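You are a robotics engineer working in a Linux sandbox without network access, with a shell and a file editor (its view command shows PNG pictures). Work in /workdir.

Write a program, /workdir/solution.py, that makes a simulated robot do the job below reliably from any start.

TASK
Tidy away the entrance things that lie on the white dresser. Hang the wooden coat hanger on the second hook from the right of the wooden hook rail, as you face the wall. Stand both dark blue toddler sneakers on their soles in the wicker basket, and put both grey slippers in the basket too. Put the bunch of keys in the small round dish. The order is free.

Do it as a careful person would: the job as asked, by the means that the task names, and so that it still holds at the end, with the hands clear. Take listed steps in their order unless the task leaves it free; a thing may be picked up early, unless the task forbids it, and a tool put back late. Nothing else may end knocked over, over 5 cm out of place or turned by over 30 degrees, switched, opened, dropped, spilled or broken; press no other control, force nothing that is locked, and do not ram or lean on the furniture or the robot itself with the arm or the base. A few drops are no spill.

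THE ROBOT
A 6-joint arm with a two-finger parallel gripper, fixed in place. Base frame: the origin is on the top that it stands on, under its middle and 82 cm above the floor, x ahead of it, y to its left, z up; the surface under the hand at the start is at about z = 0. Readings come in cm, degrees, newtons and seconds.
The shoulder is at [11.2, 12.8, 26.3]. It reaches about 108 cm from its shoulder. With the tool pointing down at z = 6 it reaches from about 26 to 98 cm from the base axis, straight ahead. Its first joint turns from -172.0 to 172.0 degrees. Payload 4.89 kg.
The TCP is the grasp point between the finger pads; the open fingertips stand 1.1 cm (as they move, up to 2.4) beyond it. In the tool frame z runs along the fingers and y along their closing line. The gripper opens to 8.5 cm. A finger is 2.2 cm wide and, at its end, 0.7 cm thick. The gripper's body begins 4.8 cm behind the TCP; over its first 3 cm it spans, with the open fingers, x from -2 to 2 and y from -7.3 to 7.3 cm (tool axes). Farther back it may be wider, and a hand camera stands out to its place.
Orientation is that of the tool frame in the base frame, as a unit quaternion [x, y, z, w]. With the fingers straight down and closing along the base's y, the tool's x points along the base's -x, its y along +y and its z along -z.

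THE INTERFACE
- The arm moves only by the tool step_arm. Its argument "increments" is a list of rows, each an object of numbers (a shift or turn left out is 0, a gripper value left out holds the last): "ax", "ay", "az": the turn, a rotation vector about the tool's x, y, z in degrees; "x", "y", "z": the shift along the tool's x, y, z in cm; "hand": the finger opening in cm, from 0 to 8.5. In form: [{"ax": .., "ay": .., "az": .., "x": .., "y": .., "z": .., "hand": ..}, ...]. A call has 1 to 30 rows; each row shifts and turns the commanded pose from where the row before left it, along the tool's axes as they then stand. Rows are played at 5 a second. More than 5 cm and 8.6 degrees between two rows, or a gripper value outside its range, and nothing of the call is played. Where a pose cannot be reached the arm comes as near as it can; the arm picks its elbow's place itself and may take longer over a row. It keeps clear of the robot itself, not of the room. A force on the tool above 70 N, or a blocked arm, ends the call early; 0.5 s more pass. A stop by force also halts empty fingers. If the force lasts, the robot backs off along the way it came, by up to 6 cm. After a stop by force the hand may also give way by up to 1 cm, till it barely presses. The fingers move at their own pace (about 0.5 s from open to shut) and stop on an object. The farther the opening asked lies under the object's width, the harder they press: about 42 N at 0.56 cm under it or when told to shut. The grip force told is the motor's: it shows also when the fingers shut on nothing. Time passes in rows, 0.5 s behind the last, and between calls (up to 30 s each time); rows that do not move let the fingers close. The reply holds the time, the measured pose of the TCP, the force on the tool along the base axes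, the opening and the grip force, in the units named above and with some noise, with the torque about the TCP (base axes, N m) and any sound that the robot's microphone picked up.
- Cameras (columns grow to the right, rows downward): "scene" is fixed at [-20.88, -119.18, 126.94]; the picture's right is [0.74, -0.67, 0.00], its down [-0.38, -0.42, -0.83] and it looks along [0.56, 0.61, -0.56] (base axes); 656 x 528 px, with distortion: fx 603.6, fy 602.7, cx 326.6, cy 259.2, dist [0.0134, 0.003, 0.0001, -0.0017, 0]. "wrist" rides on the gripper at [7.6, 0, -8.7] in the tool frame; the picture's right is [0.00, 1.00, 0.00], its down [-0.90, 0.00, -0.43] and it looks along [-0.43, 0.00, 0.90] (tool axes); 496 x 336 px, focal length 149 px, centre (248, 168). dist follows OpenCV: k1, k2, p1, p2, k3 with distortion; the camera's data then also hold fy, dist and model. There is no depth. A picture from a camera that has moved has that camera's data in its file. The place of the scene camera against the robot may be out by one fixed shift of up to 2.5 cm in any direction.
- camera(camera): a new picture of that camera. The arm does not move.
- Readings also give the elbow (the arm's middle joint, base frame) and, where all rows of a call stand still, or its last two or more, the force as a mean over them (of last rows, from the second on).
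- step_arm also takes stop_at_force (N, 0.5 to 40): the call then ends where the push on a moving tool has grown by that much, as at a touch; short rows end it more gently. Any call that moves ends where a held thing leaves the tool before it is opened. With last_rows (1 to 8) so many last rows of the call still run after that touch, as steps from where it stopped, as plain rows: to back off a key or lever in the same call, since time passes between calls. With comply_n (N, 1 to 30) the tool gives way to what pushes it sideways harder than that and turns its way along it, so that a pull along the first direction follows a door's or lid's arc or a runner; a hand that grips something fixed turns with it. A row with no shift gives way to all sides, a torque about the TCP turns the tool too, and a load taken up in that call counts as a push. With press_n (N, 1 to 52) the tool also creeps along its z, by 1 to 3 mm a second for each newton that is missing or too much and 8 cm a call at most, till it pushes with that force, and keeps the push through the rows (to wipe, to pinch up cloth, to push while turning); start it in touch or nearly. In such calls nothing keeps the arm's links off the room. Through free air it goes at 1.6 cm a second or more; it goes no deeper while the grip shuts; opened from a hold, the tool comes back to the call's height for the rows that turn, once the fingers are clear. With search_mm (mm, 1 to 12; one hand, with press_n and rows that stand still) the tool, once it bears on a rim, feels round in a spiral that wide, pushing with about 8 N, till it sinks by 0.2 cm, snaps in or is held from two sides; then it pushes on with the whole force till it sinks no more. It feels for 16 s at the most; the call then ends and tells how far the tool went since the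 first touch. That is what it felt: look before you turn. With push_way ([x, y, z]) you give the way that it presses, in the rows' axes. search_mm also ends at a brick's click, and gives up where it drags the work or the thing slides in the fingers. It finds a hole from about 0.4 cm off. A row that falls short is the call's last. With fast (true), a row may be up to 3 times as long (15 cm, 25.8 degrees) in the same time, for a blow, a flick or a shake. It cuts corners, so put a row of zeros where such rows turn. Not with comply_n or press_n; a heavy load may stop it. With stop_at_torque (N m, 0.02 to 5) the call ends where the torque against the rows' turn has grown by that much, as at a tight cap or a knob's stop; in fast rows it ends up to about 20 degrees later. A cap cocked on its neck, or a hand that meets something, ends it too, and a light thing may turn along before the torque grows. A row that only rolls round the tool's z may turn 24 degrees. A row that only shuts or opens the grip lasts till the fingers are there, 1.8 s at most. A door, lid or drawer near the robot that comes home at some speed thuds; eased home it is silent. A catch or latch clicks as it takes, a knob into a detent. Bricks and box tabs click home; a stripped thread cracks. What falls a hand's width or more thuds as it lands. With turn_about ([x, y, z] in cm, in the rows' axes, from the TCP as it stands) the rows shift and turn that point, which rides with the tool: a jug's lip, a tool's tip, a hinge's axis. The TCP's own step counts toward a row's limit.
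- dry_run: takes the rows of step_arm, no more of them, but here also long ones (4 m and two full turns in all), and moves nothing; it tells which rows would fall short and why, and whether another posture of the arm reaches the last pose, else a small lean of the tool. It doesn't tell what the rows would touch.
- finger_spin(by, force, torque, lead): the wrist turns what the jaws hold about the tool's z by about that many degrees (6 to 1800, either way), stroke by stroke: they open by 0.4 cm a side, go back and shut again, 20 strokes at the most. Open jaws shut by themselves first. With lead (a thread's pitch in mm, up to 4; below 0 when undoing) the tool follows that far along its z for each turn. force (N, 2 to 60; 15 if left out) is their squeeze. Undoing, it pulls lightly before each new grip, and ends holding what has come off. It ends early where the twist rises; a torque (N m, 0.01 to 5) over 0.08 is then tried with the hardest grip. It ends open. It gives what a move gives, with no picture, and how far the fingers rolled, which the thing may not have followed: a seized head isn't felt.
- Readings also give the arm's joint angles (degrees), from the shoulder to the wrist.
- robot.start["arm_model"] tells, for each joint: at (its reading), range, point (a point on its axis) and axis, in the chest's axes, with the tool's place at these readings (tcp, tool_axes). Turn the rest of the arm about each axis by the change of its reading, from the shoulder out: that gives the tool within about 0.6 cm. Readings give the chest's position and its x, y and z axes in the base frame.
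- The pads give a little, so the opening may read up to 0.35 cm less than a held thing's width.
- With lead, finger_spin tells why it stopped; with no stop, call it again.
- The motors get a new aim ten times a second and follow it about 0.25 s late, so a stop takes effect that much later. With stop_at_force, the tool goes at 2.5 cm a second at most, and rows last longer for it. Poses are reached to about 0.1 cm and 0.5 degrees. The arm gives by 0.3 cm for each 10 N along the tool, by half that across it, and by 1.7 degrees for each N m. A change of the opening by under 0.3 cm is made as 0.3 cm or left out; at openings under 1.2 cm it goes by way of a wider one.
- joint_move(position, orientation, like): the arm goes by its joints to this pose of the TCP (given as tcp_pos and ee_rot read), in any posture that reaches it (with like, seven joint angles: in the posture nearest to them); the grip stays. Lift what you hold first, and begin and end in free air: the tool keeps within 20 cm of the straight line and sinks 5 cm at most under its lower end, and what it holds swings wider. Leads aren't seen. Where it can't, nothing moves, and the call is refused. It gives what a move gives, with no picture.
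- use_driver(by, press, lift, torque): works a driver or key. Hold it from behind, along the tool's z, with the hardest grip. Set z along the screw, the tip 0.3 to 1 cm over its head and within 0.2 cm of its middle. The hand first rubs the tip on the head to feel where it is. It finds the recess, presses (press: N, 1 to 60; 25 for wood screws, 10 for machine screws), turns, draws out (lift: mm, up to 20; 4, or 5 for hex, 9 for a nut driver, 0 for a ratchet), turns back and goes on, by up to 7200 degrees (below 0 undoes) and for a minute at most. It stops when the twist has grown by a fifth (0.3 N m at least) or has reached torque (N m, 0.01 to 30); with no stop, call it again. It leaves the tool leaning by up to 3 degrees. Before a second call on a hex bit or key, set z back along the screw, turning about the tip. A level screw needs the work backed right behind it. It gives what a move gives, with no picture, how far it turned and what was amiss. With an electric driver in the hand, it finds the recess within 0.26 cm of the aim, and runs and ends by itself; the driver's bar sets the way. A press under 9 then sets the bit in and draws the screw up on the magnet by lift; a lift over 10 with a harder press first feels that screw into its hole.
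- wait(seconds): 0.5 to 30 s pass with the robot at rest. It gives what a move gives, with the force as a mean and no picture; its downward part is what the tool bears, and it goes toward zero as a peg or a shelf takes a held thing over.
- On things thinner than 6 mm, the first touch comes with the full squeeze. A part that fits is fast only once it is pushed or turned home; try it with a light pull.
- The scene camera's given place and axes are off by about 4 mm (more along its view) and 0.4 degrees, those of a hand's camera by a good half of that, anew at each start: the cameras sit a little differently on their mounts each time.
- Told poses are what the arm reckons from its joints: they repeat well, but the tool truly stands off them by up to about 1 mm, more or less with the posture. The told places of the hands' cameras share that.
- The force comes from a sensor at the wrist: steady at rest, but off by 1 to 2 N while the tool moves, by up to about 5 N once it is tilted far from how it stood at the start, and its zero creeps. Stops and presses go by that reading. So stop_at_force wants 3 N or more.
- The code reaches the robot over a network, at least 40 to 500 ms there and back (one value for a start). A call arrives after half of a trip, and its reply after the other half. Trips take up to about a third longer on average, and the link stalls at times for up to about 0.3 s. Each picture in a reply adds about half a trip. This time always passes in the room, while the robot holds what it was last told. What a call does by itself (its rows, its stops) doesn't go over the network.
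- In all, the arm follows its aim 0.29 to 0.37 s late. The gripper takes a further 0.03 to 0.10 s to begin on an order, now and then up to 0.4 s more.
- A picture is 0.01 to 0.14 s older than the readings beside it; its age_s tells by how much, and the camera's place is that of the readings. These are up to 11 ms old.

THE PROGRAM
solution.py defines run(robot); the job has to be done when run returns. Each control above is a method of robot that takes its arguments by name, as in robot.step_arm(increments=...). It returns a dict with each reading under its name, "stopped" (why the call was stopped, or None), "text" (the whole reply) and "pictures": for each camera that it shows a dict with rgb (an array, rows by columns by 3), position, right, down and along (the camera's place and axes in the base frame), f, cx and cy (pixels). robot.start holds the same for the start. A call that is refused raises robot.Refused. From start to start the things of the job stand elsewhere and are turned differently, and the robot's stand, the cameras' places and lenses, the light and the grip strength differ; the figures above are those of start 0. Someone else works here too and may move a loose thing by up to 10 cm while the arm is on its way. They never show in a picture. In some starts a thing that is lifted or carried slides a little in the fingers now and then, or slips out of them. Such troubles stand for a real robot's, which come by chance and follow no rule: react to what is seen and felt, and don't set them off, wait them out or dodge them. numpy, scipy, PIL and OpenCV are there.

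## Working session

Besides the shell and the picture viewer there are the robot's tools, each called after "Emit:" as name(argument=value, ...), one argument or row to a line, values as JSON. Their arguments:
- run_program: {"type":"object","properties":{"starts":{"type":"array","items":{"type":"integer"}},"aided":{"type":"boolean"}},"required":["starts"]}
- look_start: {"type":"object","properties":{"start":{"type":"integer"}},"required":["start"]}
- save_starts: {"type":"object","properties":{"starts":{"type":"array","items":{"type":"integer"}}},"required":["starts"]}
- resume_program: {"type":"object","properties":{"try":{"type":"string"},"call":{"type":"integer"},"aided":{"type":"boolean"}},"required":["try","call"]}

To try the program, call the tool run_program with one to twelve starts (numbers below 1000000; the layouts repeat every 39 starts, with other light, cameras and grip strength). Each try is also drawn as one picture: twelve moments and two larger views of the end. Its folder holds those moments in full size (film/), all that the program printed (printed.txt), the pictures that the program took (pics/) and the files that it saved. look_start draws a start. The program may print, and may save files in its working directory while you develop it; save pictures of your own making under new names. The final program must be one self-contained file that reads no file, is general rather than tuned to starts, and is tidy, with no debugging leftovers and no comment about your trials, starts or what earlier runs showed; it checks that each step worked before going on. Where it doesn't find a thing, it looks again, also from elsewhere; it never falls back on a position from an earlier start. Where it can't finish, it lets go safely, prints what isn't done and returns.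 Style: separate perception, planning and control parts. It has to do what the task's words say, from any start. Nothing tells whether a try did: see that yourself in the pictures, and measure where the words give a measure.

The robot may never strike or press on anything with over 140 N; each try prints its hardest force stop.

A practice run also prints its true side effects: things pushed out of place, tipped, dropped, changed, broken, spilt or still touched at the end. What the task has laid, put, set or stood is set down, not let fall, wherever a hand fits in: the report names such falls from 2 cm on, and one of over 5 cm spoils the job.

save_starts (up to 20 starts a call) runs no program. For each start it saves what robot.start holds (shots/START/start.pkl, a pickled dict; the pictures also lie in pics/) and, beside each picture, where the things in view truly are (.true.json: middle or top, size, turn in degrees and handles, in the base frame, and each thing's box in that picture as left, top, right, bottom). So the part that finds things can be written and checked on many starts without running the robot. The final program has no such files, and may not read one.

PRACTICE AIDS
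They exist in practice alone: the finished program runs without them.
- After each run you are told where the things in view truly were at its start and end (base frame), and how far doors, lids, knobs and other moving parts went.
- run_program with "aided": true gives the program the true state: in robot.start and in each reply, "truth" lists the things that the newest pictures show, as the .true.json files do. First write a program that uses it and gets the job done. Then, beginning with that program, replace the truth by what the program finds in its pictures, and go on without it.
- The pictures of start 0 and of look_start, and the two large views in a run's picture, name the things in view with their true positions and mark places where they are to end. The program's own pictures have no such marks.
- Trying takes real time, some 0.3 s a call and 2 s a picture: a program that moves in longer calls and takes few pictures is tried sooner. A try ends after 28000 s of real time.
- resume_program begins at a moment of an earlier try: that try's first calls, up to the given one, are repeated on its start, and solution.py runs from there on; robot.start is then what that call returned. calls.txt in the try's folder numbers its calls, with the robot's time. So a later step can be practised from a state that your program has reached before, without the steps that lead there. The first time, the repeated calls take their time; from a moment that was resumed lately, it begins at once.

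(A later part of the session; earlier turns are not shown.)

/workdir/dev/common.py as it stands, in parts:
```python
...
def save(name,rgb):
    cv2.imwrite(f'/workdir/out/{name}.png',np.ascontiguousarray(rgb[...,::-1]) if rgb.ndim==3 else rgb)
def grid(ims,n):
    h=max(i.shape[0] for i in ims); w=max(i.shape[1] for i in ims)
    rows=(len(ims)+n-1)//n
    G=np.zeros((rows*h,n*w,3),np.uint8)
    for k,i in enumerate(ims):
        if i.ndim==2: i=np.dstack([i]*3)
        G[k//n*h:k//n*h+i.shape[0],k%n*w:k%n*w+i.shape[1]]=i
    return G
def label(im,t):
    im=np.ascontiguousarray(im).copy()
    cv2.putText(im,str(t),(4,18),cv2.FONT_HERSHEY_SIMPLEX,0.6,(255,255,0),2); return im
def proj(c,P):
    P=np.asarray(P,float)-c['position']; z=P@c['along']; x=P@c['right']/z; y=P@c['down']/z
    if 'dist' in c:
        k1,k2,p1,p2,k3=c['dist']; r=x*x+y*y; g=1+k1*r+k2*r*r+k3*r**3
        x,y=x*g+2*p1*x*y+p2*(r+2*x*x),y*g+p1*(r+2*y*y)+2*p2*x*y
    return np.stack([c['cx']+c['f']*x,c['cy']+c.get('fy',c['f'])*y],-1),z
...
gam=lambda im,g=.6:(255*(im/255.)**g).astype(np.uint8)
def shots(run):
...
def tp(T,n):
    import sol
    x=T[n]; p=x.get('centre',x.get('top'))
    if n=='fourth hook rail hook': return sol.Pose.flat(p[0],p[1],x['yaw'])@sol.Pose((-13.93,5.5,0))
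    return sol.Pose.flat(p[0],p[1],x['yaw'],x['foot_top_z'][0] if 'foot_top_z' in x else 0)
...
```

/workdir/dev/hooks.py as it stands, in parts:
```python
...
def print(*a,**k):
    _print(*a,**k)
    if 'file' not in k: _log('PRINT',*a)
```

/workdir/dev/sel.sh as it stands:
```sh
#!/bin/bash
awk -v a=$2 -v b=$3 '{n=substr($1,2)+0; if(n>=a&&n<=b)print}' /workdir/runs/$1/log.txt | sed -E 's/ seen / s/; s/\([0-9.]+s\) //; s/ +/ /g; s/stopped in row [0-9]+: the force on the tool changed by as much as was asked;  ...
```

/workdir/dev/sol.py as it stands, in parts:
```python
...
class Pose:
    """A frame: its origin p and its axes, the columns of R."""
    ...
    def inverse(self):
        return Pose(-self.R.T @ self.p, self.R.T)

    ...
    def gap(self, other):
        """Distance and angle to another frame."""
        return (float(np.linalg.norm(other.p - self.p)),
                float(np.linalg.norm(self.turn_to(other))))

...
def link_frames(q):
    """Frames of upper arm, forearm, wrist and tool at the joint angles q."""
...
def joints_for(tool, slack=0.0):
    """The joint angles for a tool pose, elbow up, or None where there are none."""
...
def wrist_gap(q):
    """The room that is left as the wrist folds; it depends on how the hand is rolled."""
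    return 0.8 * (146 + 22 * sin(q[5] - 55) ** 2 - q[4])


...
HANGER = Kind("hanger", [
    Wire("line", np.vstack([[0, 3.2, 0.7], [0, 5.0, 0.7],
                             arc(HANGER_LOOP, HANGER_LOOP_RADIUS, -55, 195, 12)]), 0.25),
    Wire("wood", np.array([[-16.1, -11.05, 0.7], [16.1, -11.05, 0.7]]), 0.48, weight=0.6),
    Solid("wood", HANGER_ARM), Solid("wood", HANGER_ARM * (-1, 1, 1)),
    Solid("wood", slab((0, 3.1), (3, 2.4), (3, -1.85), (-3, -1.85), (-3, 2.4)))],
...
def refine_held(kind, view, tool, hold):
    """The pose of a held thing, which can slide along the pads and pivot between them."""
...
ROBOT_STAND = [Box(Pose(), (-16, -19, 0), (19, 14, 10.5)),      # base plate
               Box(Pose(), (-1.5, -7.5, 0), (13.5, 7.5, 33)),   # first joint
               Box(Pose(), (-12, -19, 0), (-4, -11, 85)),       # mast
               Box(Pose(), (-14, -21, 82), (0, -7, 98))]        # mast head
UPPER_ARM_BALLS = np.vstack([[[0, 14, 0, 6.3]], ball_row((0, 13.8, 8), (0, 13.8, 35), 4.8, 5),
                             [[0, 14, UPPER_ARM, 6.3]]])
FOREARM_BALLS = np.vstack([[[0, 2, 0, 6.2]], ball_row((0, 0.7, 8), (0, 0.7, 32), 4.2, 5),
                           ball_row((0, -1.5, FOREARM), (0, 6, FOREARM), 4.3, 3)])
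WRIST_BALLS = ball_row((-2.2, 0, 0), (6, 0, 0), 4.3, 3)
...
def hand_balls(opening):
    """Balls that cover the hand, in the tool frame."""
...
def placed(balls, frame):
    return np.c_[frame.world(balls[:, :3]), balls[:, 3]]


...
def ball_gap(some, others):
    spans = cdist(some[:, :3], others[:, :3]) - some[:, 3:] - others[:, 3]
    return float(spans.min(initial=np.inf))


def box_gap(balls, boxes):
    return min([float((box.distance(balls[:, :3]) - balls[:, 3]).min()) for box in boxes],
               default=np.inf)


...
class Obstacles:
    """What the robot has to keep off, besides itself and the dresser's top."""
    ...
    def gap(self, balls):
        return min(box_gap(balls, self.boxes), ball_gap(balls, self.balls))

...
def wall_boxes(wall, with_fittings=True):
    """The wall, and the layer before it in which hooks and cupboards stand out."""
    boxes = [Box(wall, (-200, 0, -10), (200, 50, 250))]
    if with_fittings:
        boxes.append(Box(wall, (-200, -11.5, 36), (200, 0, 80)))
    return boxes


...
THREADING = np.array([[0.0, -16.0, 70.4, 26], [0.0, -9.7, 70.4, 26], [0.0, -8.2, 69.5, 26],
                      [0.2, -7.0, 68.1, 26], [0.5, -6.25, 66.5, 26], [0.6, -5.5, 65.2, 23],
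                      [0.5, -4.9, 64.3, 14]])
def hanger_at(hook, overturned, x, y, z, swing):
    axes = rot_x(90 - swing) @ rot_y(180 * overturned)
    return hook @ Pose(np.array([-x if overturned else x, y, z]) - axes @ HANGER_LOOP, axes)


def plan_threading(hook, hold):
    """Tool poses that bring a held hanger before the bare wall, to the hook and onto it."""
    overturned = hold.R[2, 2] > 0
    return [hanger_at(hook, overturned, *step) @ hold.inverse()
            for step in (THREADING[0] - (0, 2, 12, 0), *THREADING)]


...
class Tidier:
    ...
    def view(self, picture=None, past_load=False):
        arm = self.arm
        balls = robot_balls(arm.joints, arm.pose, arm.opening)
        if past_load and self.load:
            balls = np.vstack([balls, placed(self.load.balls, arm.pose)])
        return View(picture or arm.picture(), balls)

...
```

View /workdir/out/a.png

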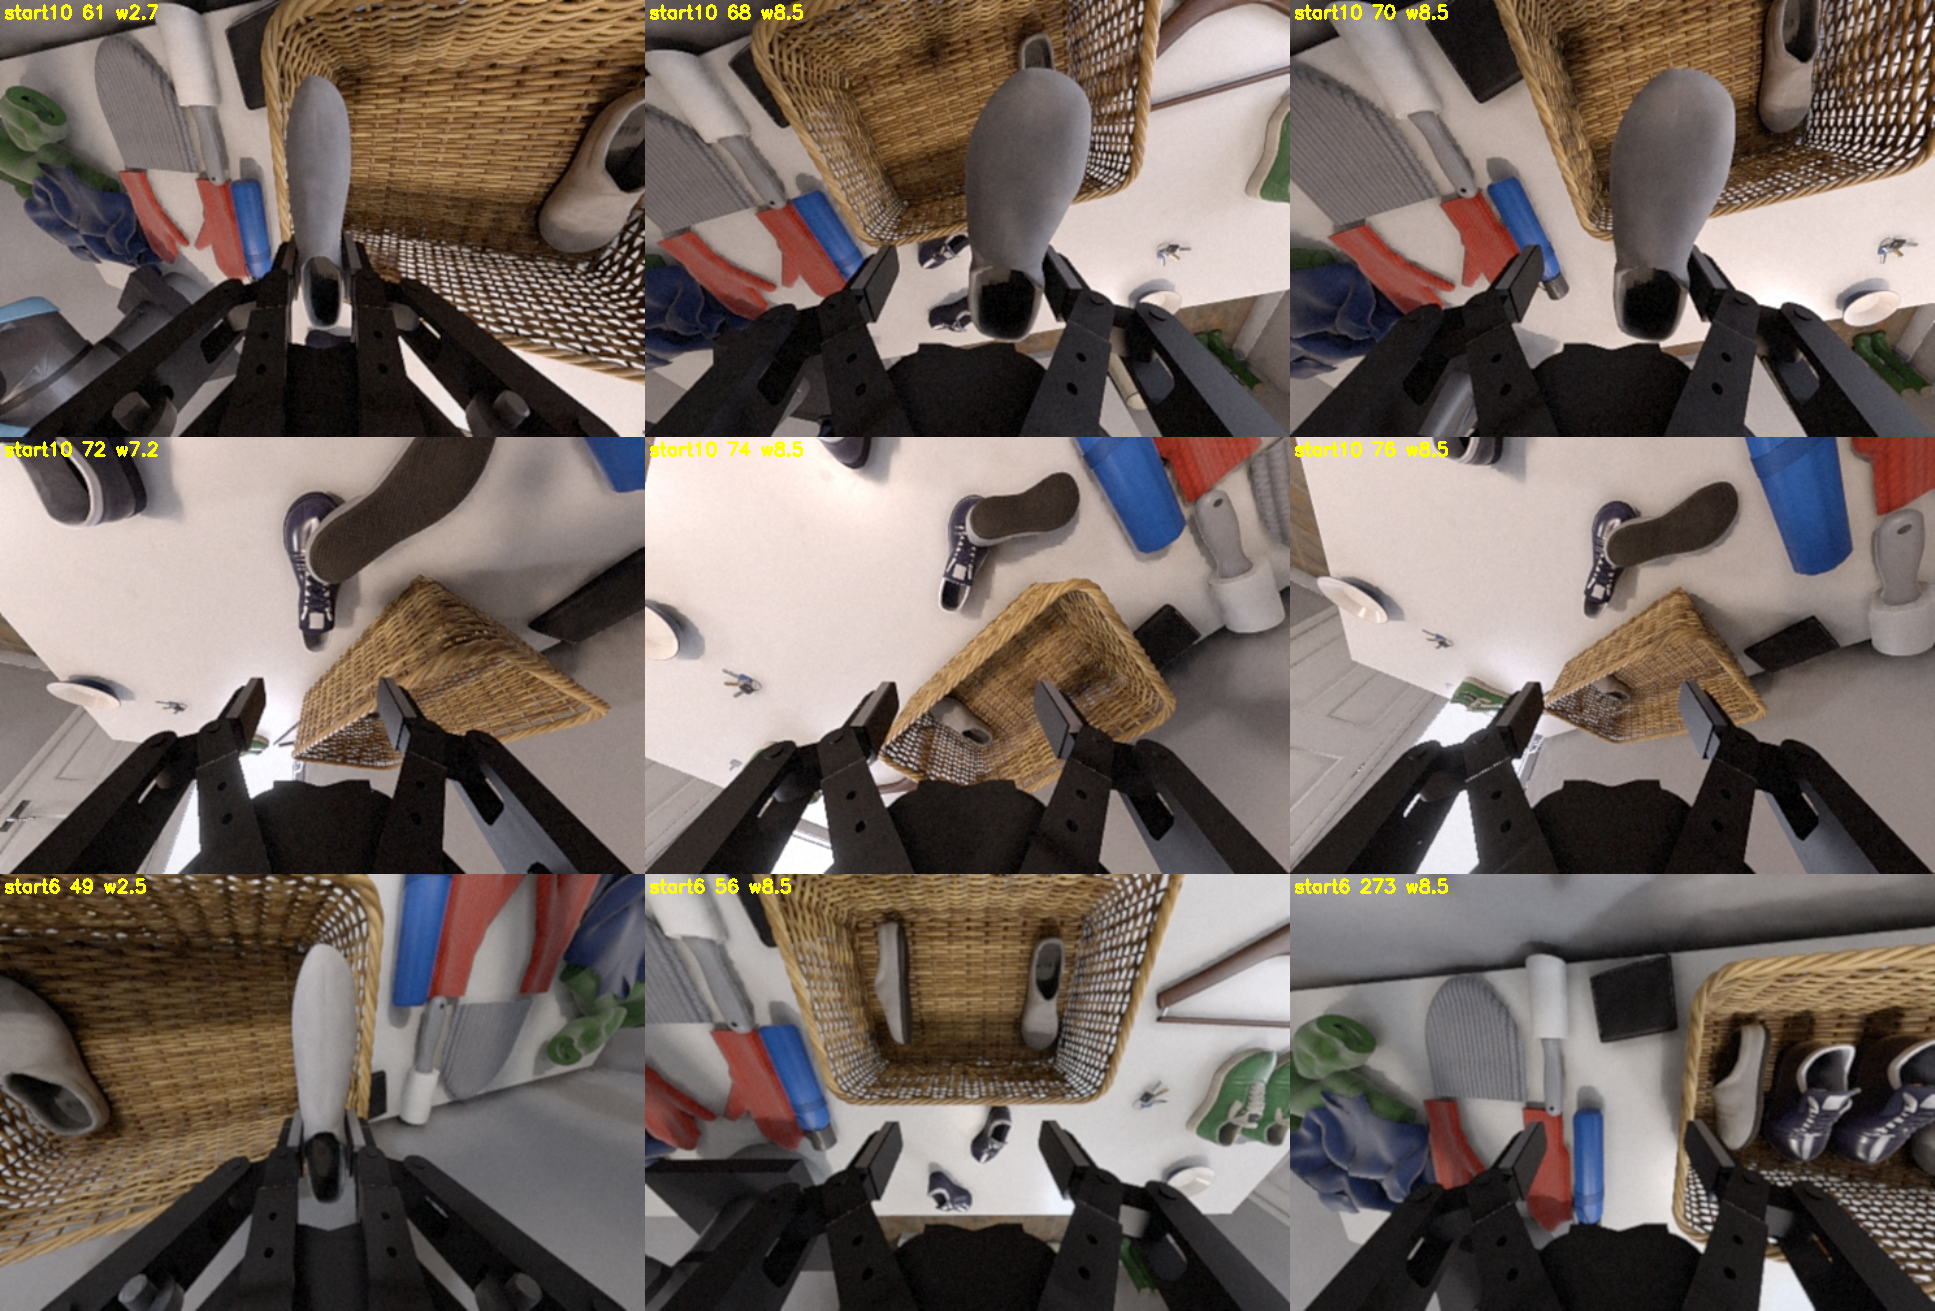

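```bash
cd /workdir/dev; ./sel.sh 017_start8 89 98 'slipper|plan' '^$' 200; ./sel.sh 017_start6 56 56 'slipper|plan' '^$' 200;  ./sel.sh 017_start6 262 273 'slipper|plan' '^$' 200; ./sel.sh 017_start10 340 357 'slipper|plan' '^$' 200; python3 - <<'EOF'
from common import *
ims=[]
for run,calls in (('017_start8',range(90,99)),('017_start6',range(264,274)),('017_start10',range(350,358))):
    for c in shots(run):
        if c['call'] in calls:
            x=min([x for n,x in c['T'].items() if 'slipper' in n],key=lambda x:-x['tilt']); uv,_=proj(c,x['centre']); u,v=uv.astype(int)
            im=cv2.copyMakeBorder(gam(c['rgb'],.8),200,200,200,200,0)[v+140:v+260,u+140:u+260]
            if im.shape[:2]==(120,120): ims.append(label(cv2.resize(im,None,fx=3.2,fy=3.2,interpolation=cv2.INTER_CUBIC),run[4:]+' %d t%d'%(c['call'],x['tilt'])))
save('a',grid(ims,5))
EOF
```

```text
[94] refine slipper 0.08 s1.0 at [66.5 19.7 0. ] yaw -111 tilt 0 | err [-2.9 -6.1 0.1] 14 ttilt 114 bs<follow<find<check_shoe
[94] search slipper 0.50 s1.0 at [44.5 35.4 2.5] yaw 149 tilt 96 | err [-26. 7.8 0.2] -86 ttilt 114; 0.31@67,27 bs<follow<find<check_shoe
[94] refine slipper 0.51 s1.0 at [44.5 35.5 2.5] yaw 150 tilt 96 | err [-26.1 7.8 0.2] -85 ttilt 114 follow<find<check_shoe
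[94] plan_shoe_grasp [40.6 34. 3.2] q [ 31 32 134 180 95 55] tilt 14 open 7.8 reach_for<pick<stow_shoe
[96] refine slipper 0.14 s1.0 at [44.4 33.3 2.5] yaw 143 tilt 96 | err [-26.3 5.8 0.2] -92 ttilt 114 bs<follow<reach_for<pick
[96] search slipper 0.35 s0.9 at [32.9 49.6 0. ] yaw -122 tilt 0 | err [-40.2 4.8 -0.8] 148 ttilt 0; 0.34@49,22 bs<follow<reach_for<pick
[96] search slipper 0.41 s0.8 at [73.2 46.5 3.3] yaw -157 tilt 96 | err [-0.8 3.7 0.1] 113 ttilt 0; 0.40@78,39 bs<follow<reach_for<pick
[98] refine slipper 0.13 s1.0 at [45.1 33.3 2.5] yaw 151 tilt 96 | err [-25.4 5.6 0.2] -84 ttilt 114 bs<follow<find<reach_for
[98] search slipper 0.41 s0.5 at [41.6 56. 3.4] yaw 94 tilt 165 | err [-31.4 10.7 -1.7] 4 ttilt 0; 0.40@47,23 bs<follow<find<reach_for
[98] search slipper 0.51 s0.7 at [73.6 44.7 0.8] yaw 84 tilt 0 | err [ 0.5 -0.1 -0. ] -6 ttilt 0 bs<follow<find<reach_for
[98] refine slipper 0.42 s0.5 at [41.6 56. 3.4] yaw 95 tilt 164 | err [-31.4 10.6 -1.7] 5 ttilt 0 follow<find<reach_for<pick
[98] plan_shoe_grasp None reach_for<pick<stow_shoe
[98] PRINT Trouble: no way to take the slipper.
[56] refine slipper 0.18 s1.0 at [36.7 41.1 1.6] yaw -88 tilt 21 | err [ 1.5 -0.4 0.5] 6 ttilt 86 bs<follow<check_shoe
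[56] search slipper 0.34 s1.0 at [37.8 41.5 2.5] yaw 82 tilt 96 | err [-0.3 0.2 -0.9] 176 ttilt 86 bs<follow<check_shoe
[56] search slipper 0.54 s1.0 at [58.5 40.5 0.8] yaw -84 tilt 0 | err [ 0.4 0.5 -0. ] 3 ttilt 0; 0.34@38,42 bs<follow<check_shoe
[56] refine slipper 0.23 s1.0 at [37.6 41.9 3.2] yaw -92 tilt 84 | err [-0.6 0.4 0.3] 2 ttilt 86 follow<check_shoe
[56] plan_shoe_grasp [40.8 -1.9 4. ] q [ -26 19 149 168 90 -154] tilt 0 open 7.2 reach_for<pick<stow_shoe
[265] refine slipper 0.38 s1.0 at [38.1 41.8 3.3] yaw -91 tilt 96 | err [-0.1 0.2 -0.1] 3 ttilt 86 bs<follow<check_shoe<inspect
[265] search slipper 0.39 s1.0 at [37.8 41.7 2.5] yaw -91 tilt 96 | err [-0.4 0.1 -0.9] 3 ttilt 86; 0.39@43,40 bs<follow<check_shoe<inspect
[265] search slipper 0.56 s1.0 at [58.5 40.5 0.8] yaw -84 tilt 0 | err [ 0.4 0.5 -0. ] 3 ttilt 0; 0.38@38,42; 0.35@51,41 bs<follow<check_shoe<inspect
[267] refine slipper 0.44 s1.0 at [37.9 42. 3.3] yaw -92 tilt 96 | err [-0.3 0.5 -0.1] 2 ttilt 86 bs<follow<find<check_shoe
[267] search slipper 0.51 s1.0 at [59.3 40.7 0. ] yaw -81 tilt 0 | err [ 1.2 0.7 -0.8] 6 ttilt 0; 0.46@38,42; 0.43@20,53; 0.40@12,37 bs<follow<find<check_shoe
[267] search slipper 0.53 s1.0 at [58.6 40.5 0.8] yaw -83 tilt 0 | err [ 0.5 0.5 -0. ] 4 ttilt 0; 0.44@38,42; 0.39@45,40 bs<follow<find<check_shoe
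[267] refine slipper 0.43 s0.7 at [19.7 53.5 0. ] yaw 102 tilt 0 | err [-16.3 11.9 -1. ] -164 ttilt 86 follow<find<check_shoe<inspect
[269] refine slipper 0.67 s1.0 at [59. 40.6 0.9] yaw -87 tilt 17 | err [0.3 0.6 0. ] 0 ttilt 0 bs<follow<check_shoe<inspect
[269] search slipper 0.58 s1.0 at [58.9 40.7 0. ] yaw -83 tilt 0 | err [ 0.8 0.7 -0.8] 4 ttilt 0 bs<follow<check_shoe<inspect
[269] search slipper 0.57 s1.0 at [58.5 40.5 0.8] yaw -84 tilt 0 | err [ 0.4 0.5 -0. ] 3 ttilt 0; 0.38@38,42; 0.37@51,48 bs<follow<check_shoe<inspect
[269] refine slipper 0.68 s1.0 at [59. 40.6 0.9] yaw -86 tilt 14 | err [ 0.3 0.5 -0. ] 1 ttilt 0 follow<check_shoe<inspect<tidy
[273] refine slipper 0.39 s1.0 at [19.7 54. 0. ] yaw 98 tilt 0 | err [-16.3 12.4 -1. ] -168 ttilt 86 bs<follow<find<check_shoe
[273] search slipper 0.47 s0.9 at [40.2 62.6 2.5] yaw 173 tilt 96 | err [ 3.9 18.9 -0.9] -93 ttilt 86; 0.41@-4,53; 0.40@24,52 bs<follow<find<check_shoe
[273] search slipper 0.35 s0.4 at [55.9 48.3 0.8] yaw 46 tilt 0 | err [-2.2 8.3 0. ] 133 ttilt 0; 0.32@45,40; 0.26@39,41 bs<follow<find<check_shoe
[273] refine slipper 0.48 s0.9 at [40.3 62.6 2.5] yaw 173 tilt 95 | err [ 4. 18.8 -0.9] -93 ttilt 86 follow<find<check_shoe
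[273] plan_shoe_grasp None reach_for<pick<stow_shoe
[273] PRINT Trouble: no way to take the slipper.
[346] refine slipper 0.01 s1.0 at [65.7 -8.9 3.3] yaw 18 tilt 96 | err [15.9 5.2 0.5] -86 ttilt 158 bs<follow<check_shoe<inspect
[346] search slipper 0.11 s1.0 at [ 74. -14.9 0. ] yaw 105 tilt 0 | err [-9.3 4.8 -0.8] -123 ttilt 0; 0.11@56,-8 bs<follow<check_shoe<inspect
[346] search slipper 0.51 s1.0 at [ 83.7 -19.4 0.8] yaw -130 tilt 0 | err [ 0.4 0.3 -0. ] 2 ttilt 0; 0.35@79,-15 bs<follow<check_shoe<inspect
[348] refine slipper 0.00 s1.0 at [66.8 -8.6 3.3] yaw 17 tilt 96 | err [17.1 5.5 0.5] -87 ttilt 158 bs<follow<find<check_shoe
[348] search slipper 0.46 s1.0 at [ 84.3 -19.7 0. ] yaw -128 tilt 0 | err [ 1. -0. -0.8] 4 ttilt 0; 0.42@44,15; 0.41@54,-19 bs<follow<find<check_shoe
[348] search slipper 0.50 s1.0 at [ 83.5 -19.5 0.8] yaw -130 tilt 0 | err [ 0.2 0.2 -0. ] 2 ttilt 0 bs<follow<find<check_shoe
[348] refine slipper 0.41 s1.0 at [ 53.6 -19.3 -0.1] yaw 158 tilt 2 | err [ 4.4 -7.4 -0.5] 54 ttilt 158 follow<find<check_shoe<inspect
[350] refine slipper 0.58 s1.0 at [ 84. -19.8 1.1] yaw -133 tilt 17 | err [0.3 0.4 0.2] -1 ttilt 0 bs<follow<check_shoe<inspect
[350] search slipper 0.53 s1.0 at [ 84.1 -19.6 0. ] yaw -128 tilt 0 | err [ 0.8 0.1 -0.8] 4 ttilt 0; 0.33@86,-29 bs<follow<check_shoe<inspect
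[350] search slipper 0.52 s1.0 at [ 83.7 -19.4 0.8] yaw -129 tilt 0 | err [ 0.4 0.3 -0. ] 3 ttilt 0; 0.37@79,-15 bs<follow<check_shoe<inspect
[350] refine slipper 0.60 s1.0 at [ 84. -19.7 1.1] yaw -132 tilt 14 | err [0.3 0.4 0.2] -0 ttilt 0 follow<check_shoe<inspect<tidy
[354] refine slipper 0.32 s1.0 at [ 54.2 -19.1 0. ] yaw 165 tilt 0 | err [ 5.1 -7.1 -0.4] 61 ttilt 158 bs<follow<find<check_shoe
[354] search slipper 0.43 s0.8 at [57.4 -1.7 2.5] yaw -87 tilt 96 | err [ 6.1 10.2 -0.3] 169 ttilt 158; 0.38@58,-13 bs<follow<find<check_shoe
[354] refine slipper 0.46 s0.8 at [57.4 -1.5 2.6] yaw -88 tilt 98 | err [ 6.1 10.4 -0.4] 168 ttilt 158 follow<find<check_shoe
[354] plan_shoe_grasp [54.2 -3.1 3.3] q [ -10 36 133 185 110 -111] tilt 25 open 7.8 reach_for<pick<stow_shoe
[357] refine slipper 0.05 s1.0 at [56.9 -2.4 2.5] yaw -80 tilt 96 | err [ 5.6 9.2 -0.3] 176 ttilt 158 bs<follow<reach_for<pick
[357] search slipper 0.54 s0.4 at [68.9 9.9 2.5] yaw -152 tilt 96 | err [20.9 19.9 -0.3] 104 ttilt 158; 0.34@59,12; 0.32@59,-18 bs<follow<reach_for<pick
[357] search slipper 0.39 s1.0 at [ 84.4 -20. 0.8] yaw -126 tilt 0 | err [ 1.1 -0.3 -0. ] 6 ttilt 0; 0.27@75,-19 bs<follow<reach_for<pick
[357] refine slipper 0.52 s0.4 at [69. 9.9 2.5] yaw -152 tilt 99 | err [20.9 20. -0.4] 104 ttilt 158 follow<reach_for<pick<stow_shoe
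[357] plan_shoe_grasp None reach_for<pick<stow_shoe
[357] PRINT Trouble: no way to take the slipper.
```

View /workdir/out/a.png

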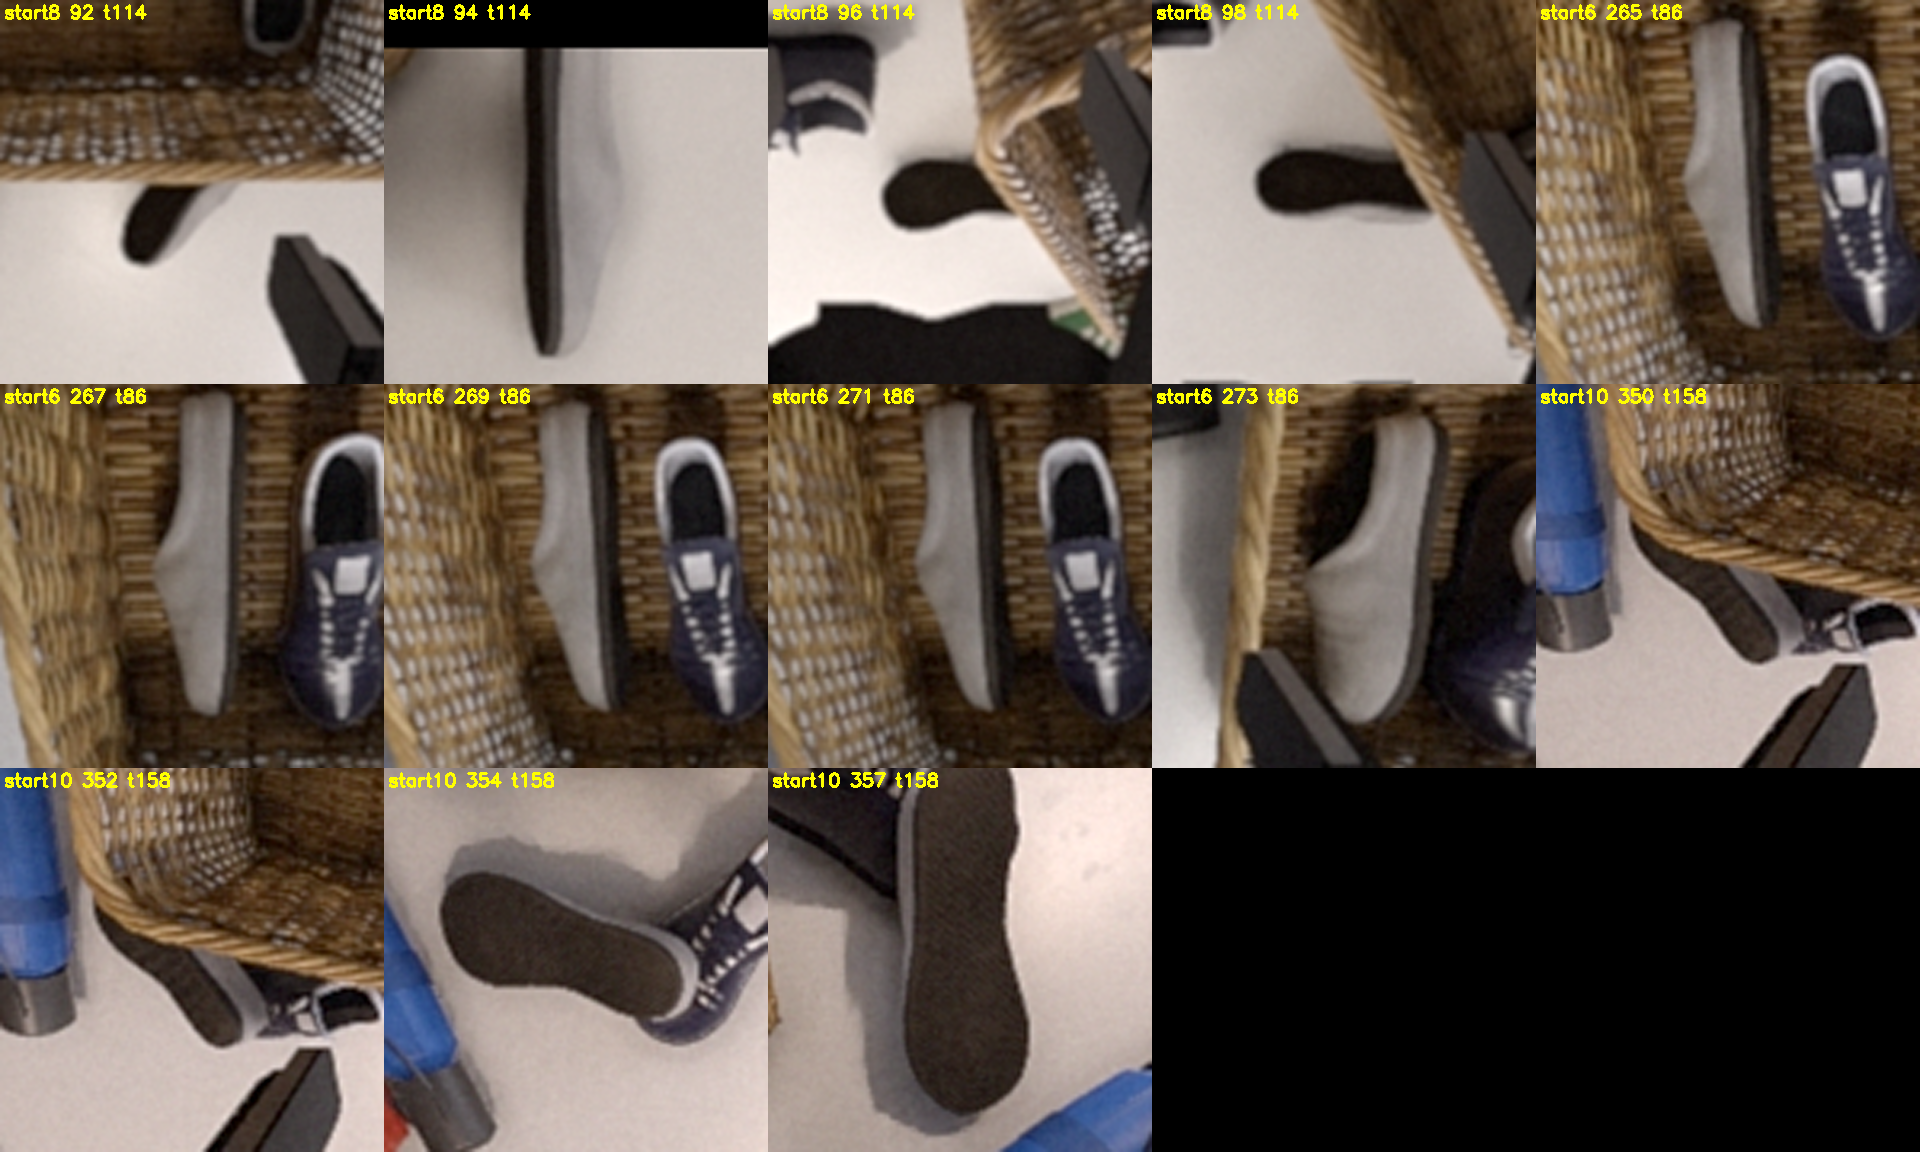

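```bash
cd /workdir/dev; cat > t24.py <<'EOF'
from common import *
from sol import *
import sys
def parts(q,opening,O):
    upper, fore, wrist, tool = link_frames(q)
    upper, fore = placed(UPPER_ARM_BALLS, upper), placed(FOREARM_BALLS, fore)
    wrist, hand = placed(WRIST_BALLS, wrist), placed(hand_balls(opening), tool)
    every = np.vstack([upper[3:], fore, wrist, hand])
    return np.round([O.gap(hand),O.gap(np.vstack([fore,wrist])),box_gap(every, ROBOT_STAND), ball_gap(np.vstack([wrist, hand]), upper),ball_gap(hand, fore[:6]), ball_gap(hand, fore[6:])+.8,wrist_gap(q)],1)
S=shots('017_start9'); T={}
for c in S[:12]: T.update(c['T'])
w=tp(T,'fourth hook rail hook'); hook=w@Pose((13.93,0,0)); O=Obstacles(wall_boxes(w,False))
for call in (119,121,146):
  c=[c for c in S if c['call']==call][0]; t=tool(c)
  h=hanger_at(hook,False,*(THREADING[0]-((0,2,12,0) if call==119 else 0)))
  s=refine_held(HANGER,view(c),t,t.inverse()@h); hold=t.inverse()@s.pose
  print(call,s.score,hold.R[2].round(2))
  for p in plan_threading(hook,hold)[1::2]:
    q=joints_for(p,10); print(q.round(),parts(q,6.5,O))
EOF
python3 t24.py
```

```text
119 0.5107551745817718 [ 0.25  0.22 -0.94]
[ -43.    5.   99.  156.   21. -159.] [ 19.9  41.5  10.3  27.8   9.2   3.5 105.5]
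[ -34.   11.   94.  168.   29. -148.] [12.1 34.  10.1 28.2  8.3  3.6 96.5]
[ -32.   15.   94.  174.   30. -146.] [10.2 32.  10.  28.4  7.8  3.6 94.7]
[ -29.   26.   93.  207.   30. -122.] [ 7.6 29.1  9.9 24.1  5.2  3.6 92.6]
121 0.5107568151851618 [ 0.2   0.27 -0.94]
[ -44.    7.   98.  156.   15. -159.] [ 20.6  42.4  10.4  27.8   9.1   3.5 110. ]
[ -35.   14.   93.  172.   23. -145.] [ 12.8  34.8  10.2  28.4   8.    3.5 100.5]
[ -34.   17.   93.  177.   25. -143.] [10.8 32.9 10.1 28.6  7.6  3.6 98.7]
[ -30.   30.   89.  215.   26. -114.] [ 8.2 29.4 10.  23.1  4.6  3.6 96.7]
146 0.5118832217046257 [ 0.17  0.27 -0.95]
[ -45.    7.   97.  150.   14. -164.] [ 20.8  42.7  10.4  27.6   9.6   3.5 112.3]
[ -36.   14.   92.  168.   21. -147.] [ 13.   35.1  10.2  28.2   8.3   3.5 102.2]
[ -34.   18.   92.  174.   23. -145.] [ 11.1  33.2  10.1  28.4   7.8   3.5 100.3]
[ -31.   31.   88.  214.   24. -114.] [ 8.5 29.8 10.  23.3  4.7  3.6 98.3]
```

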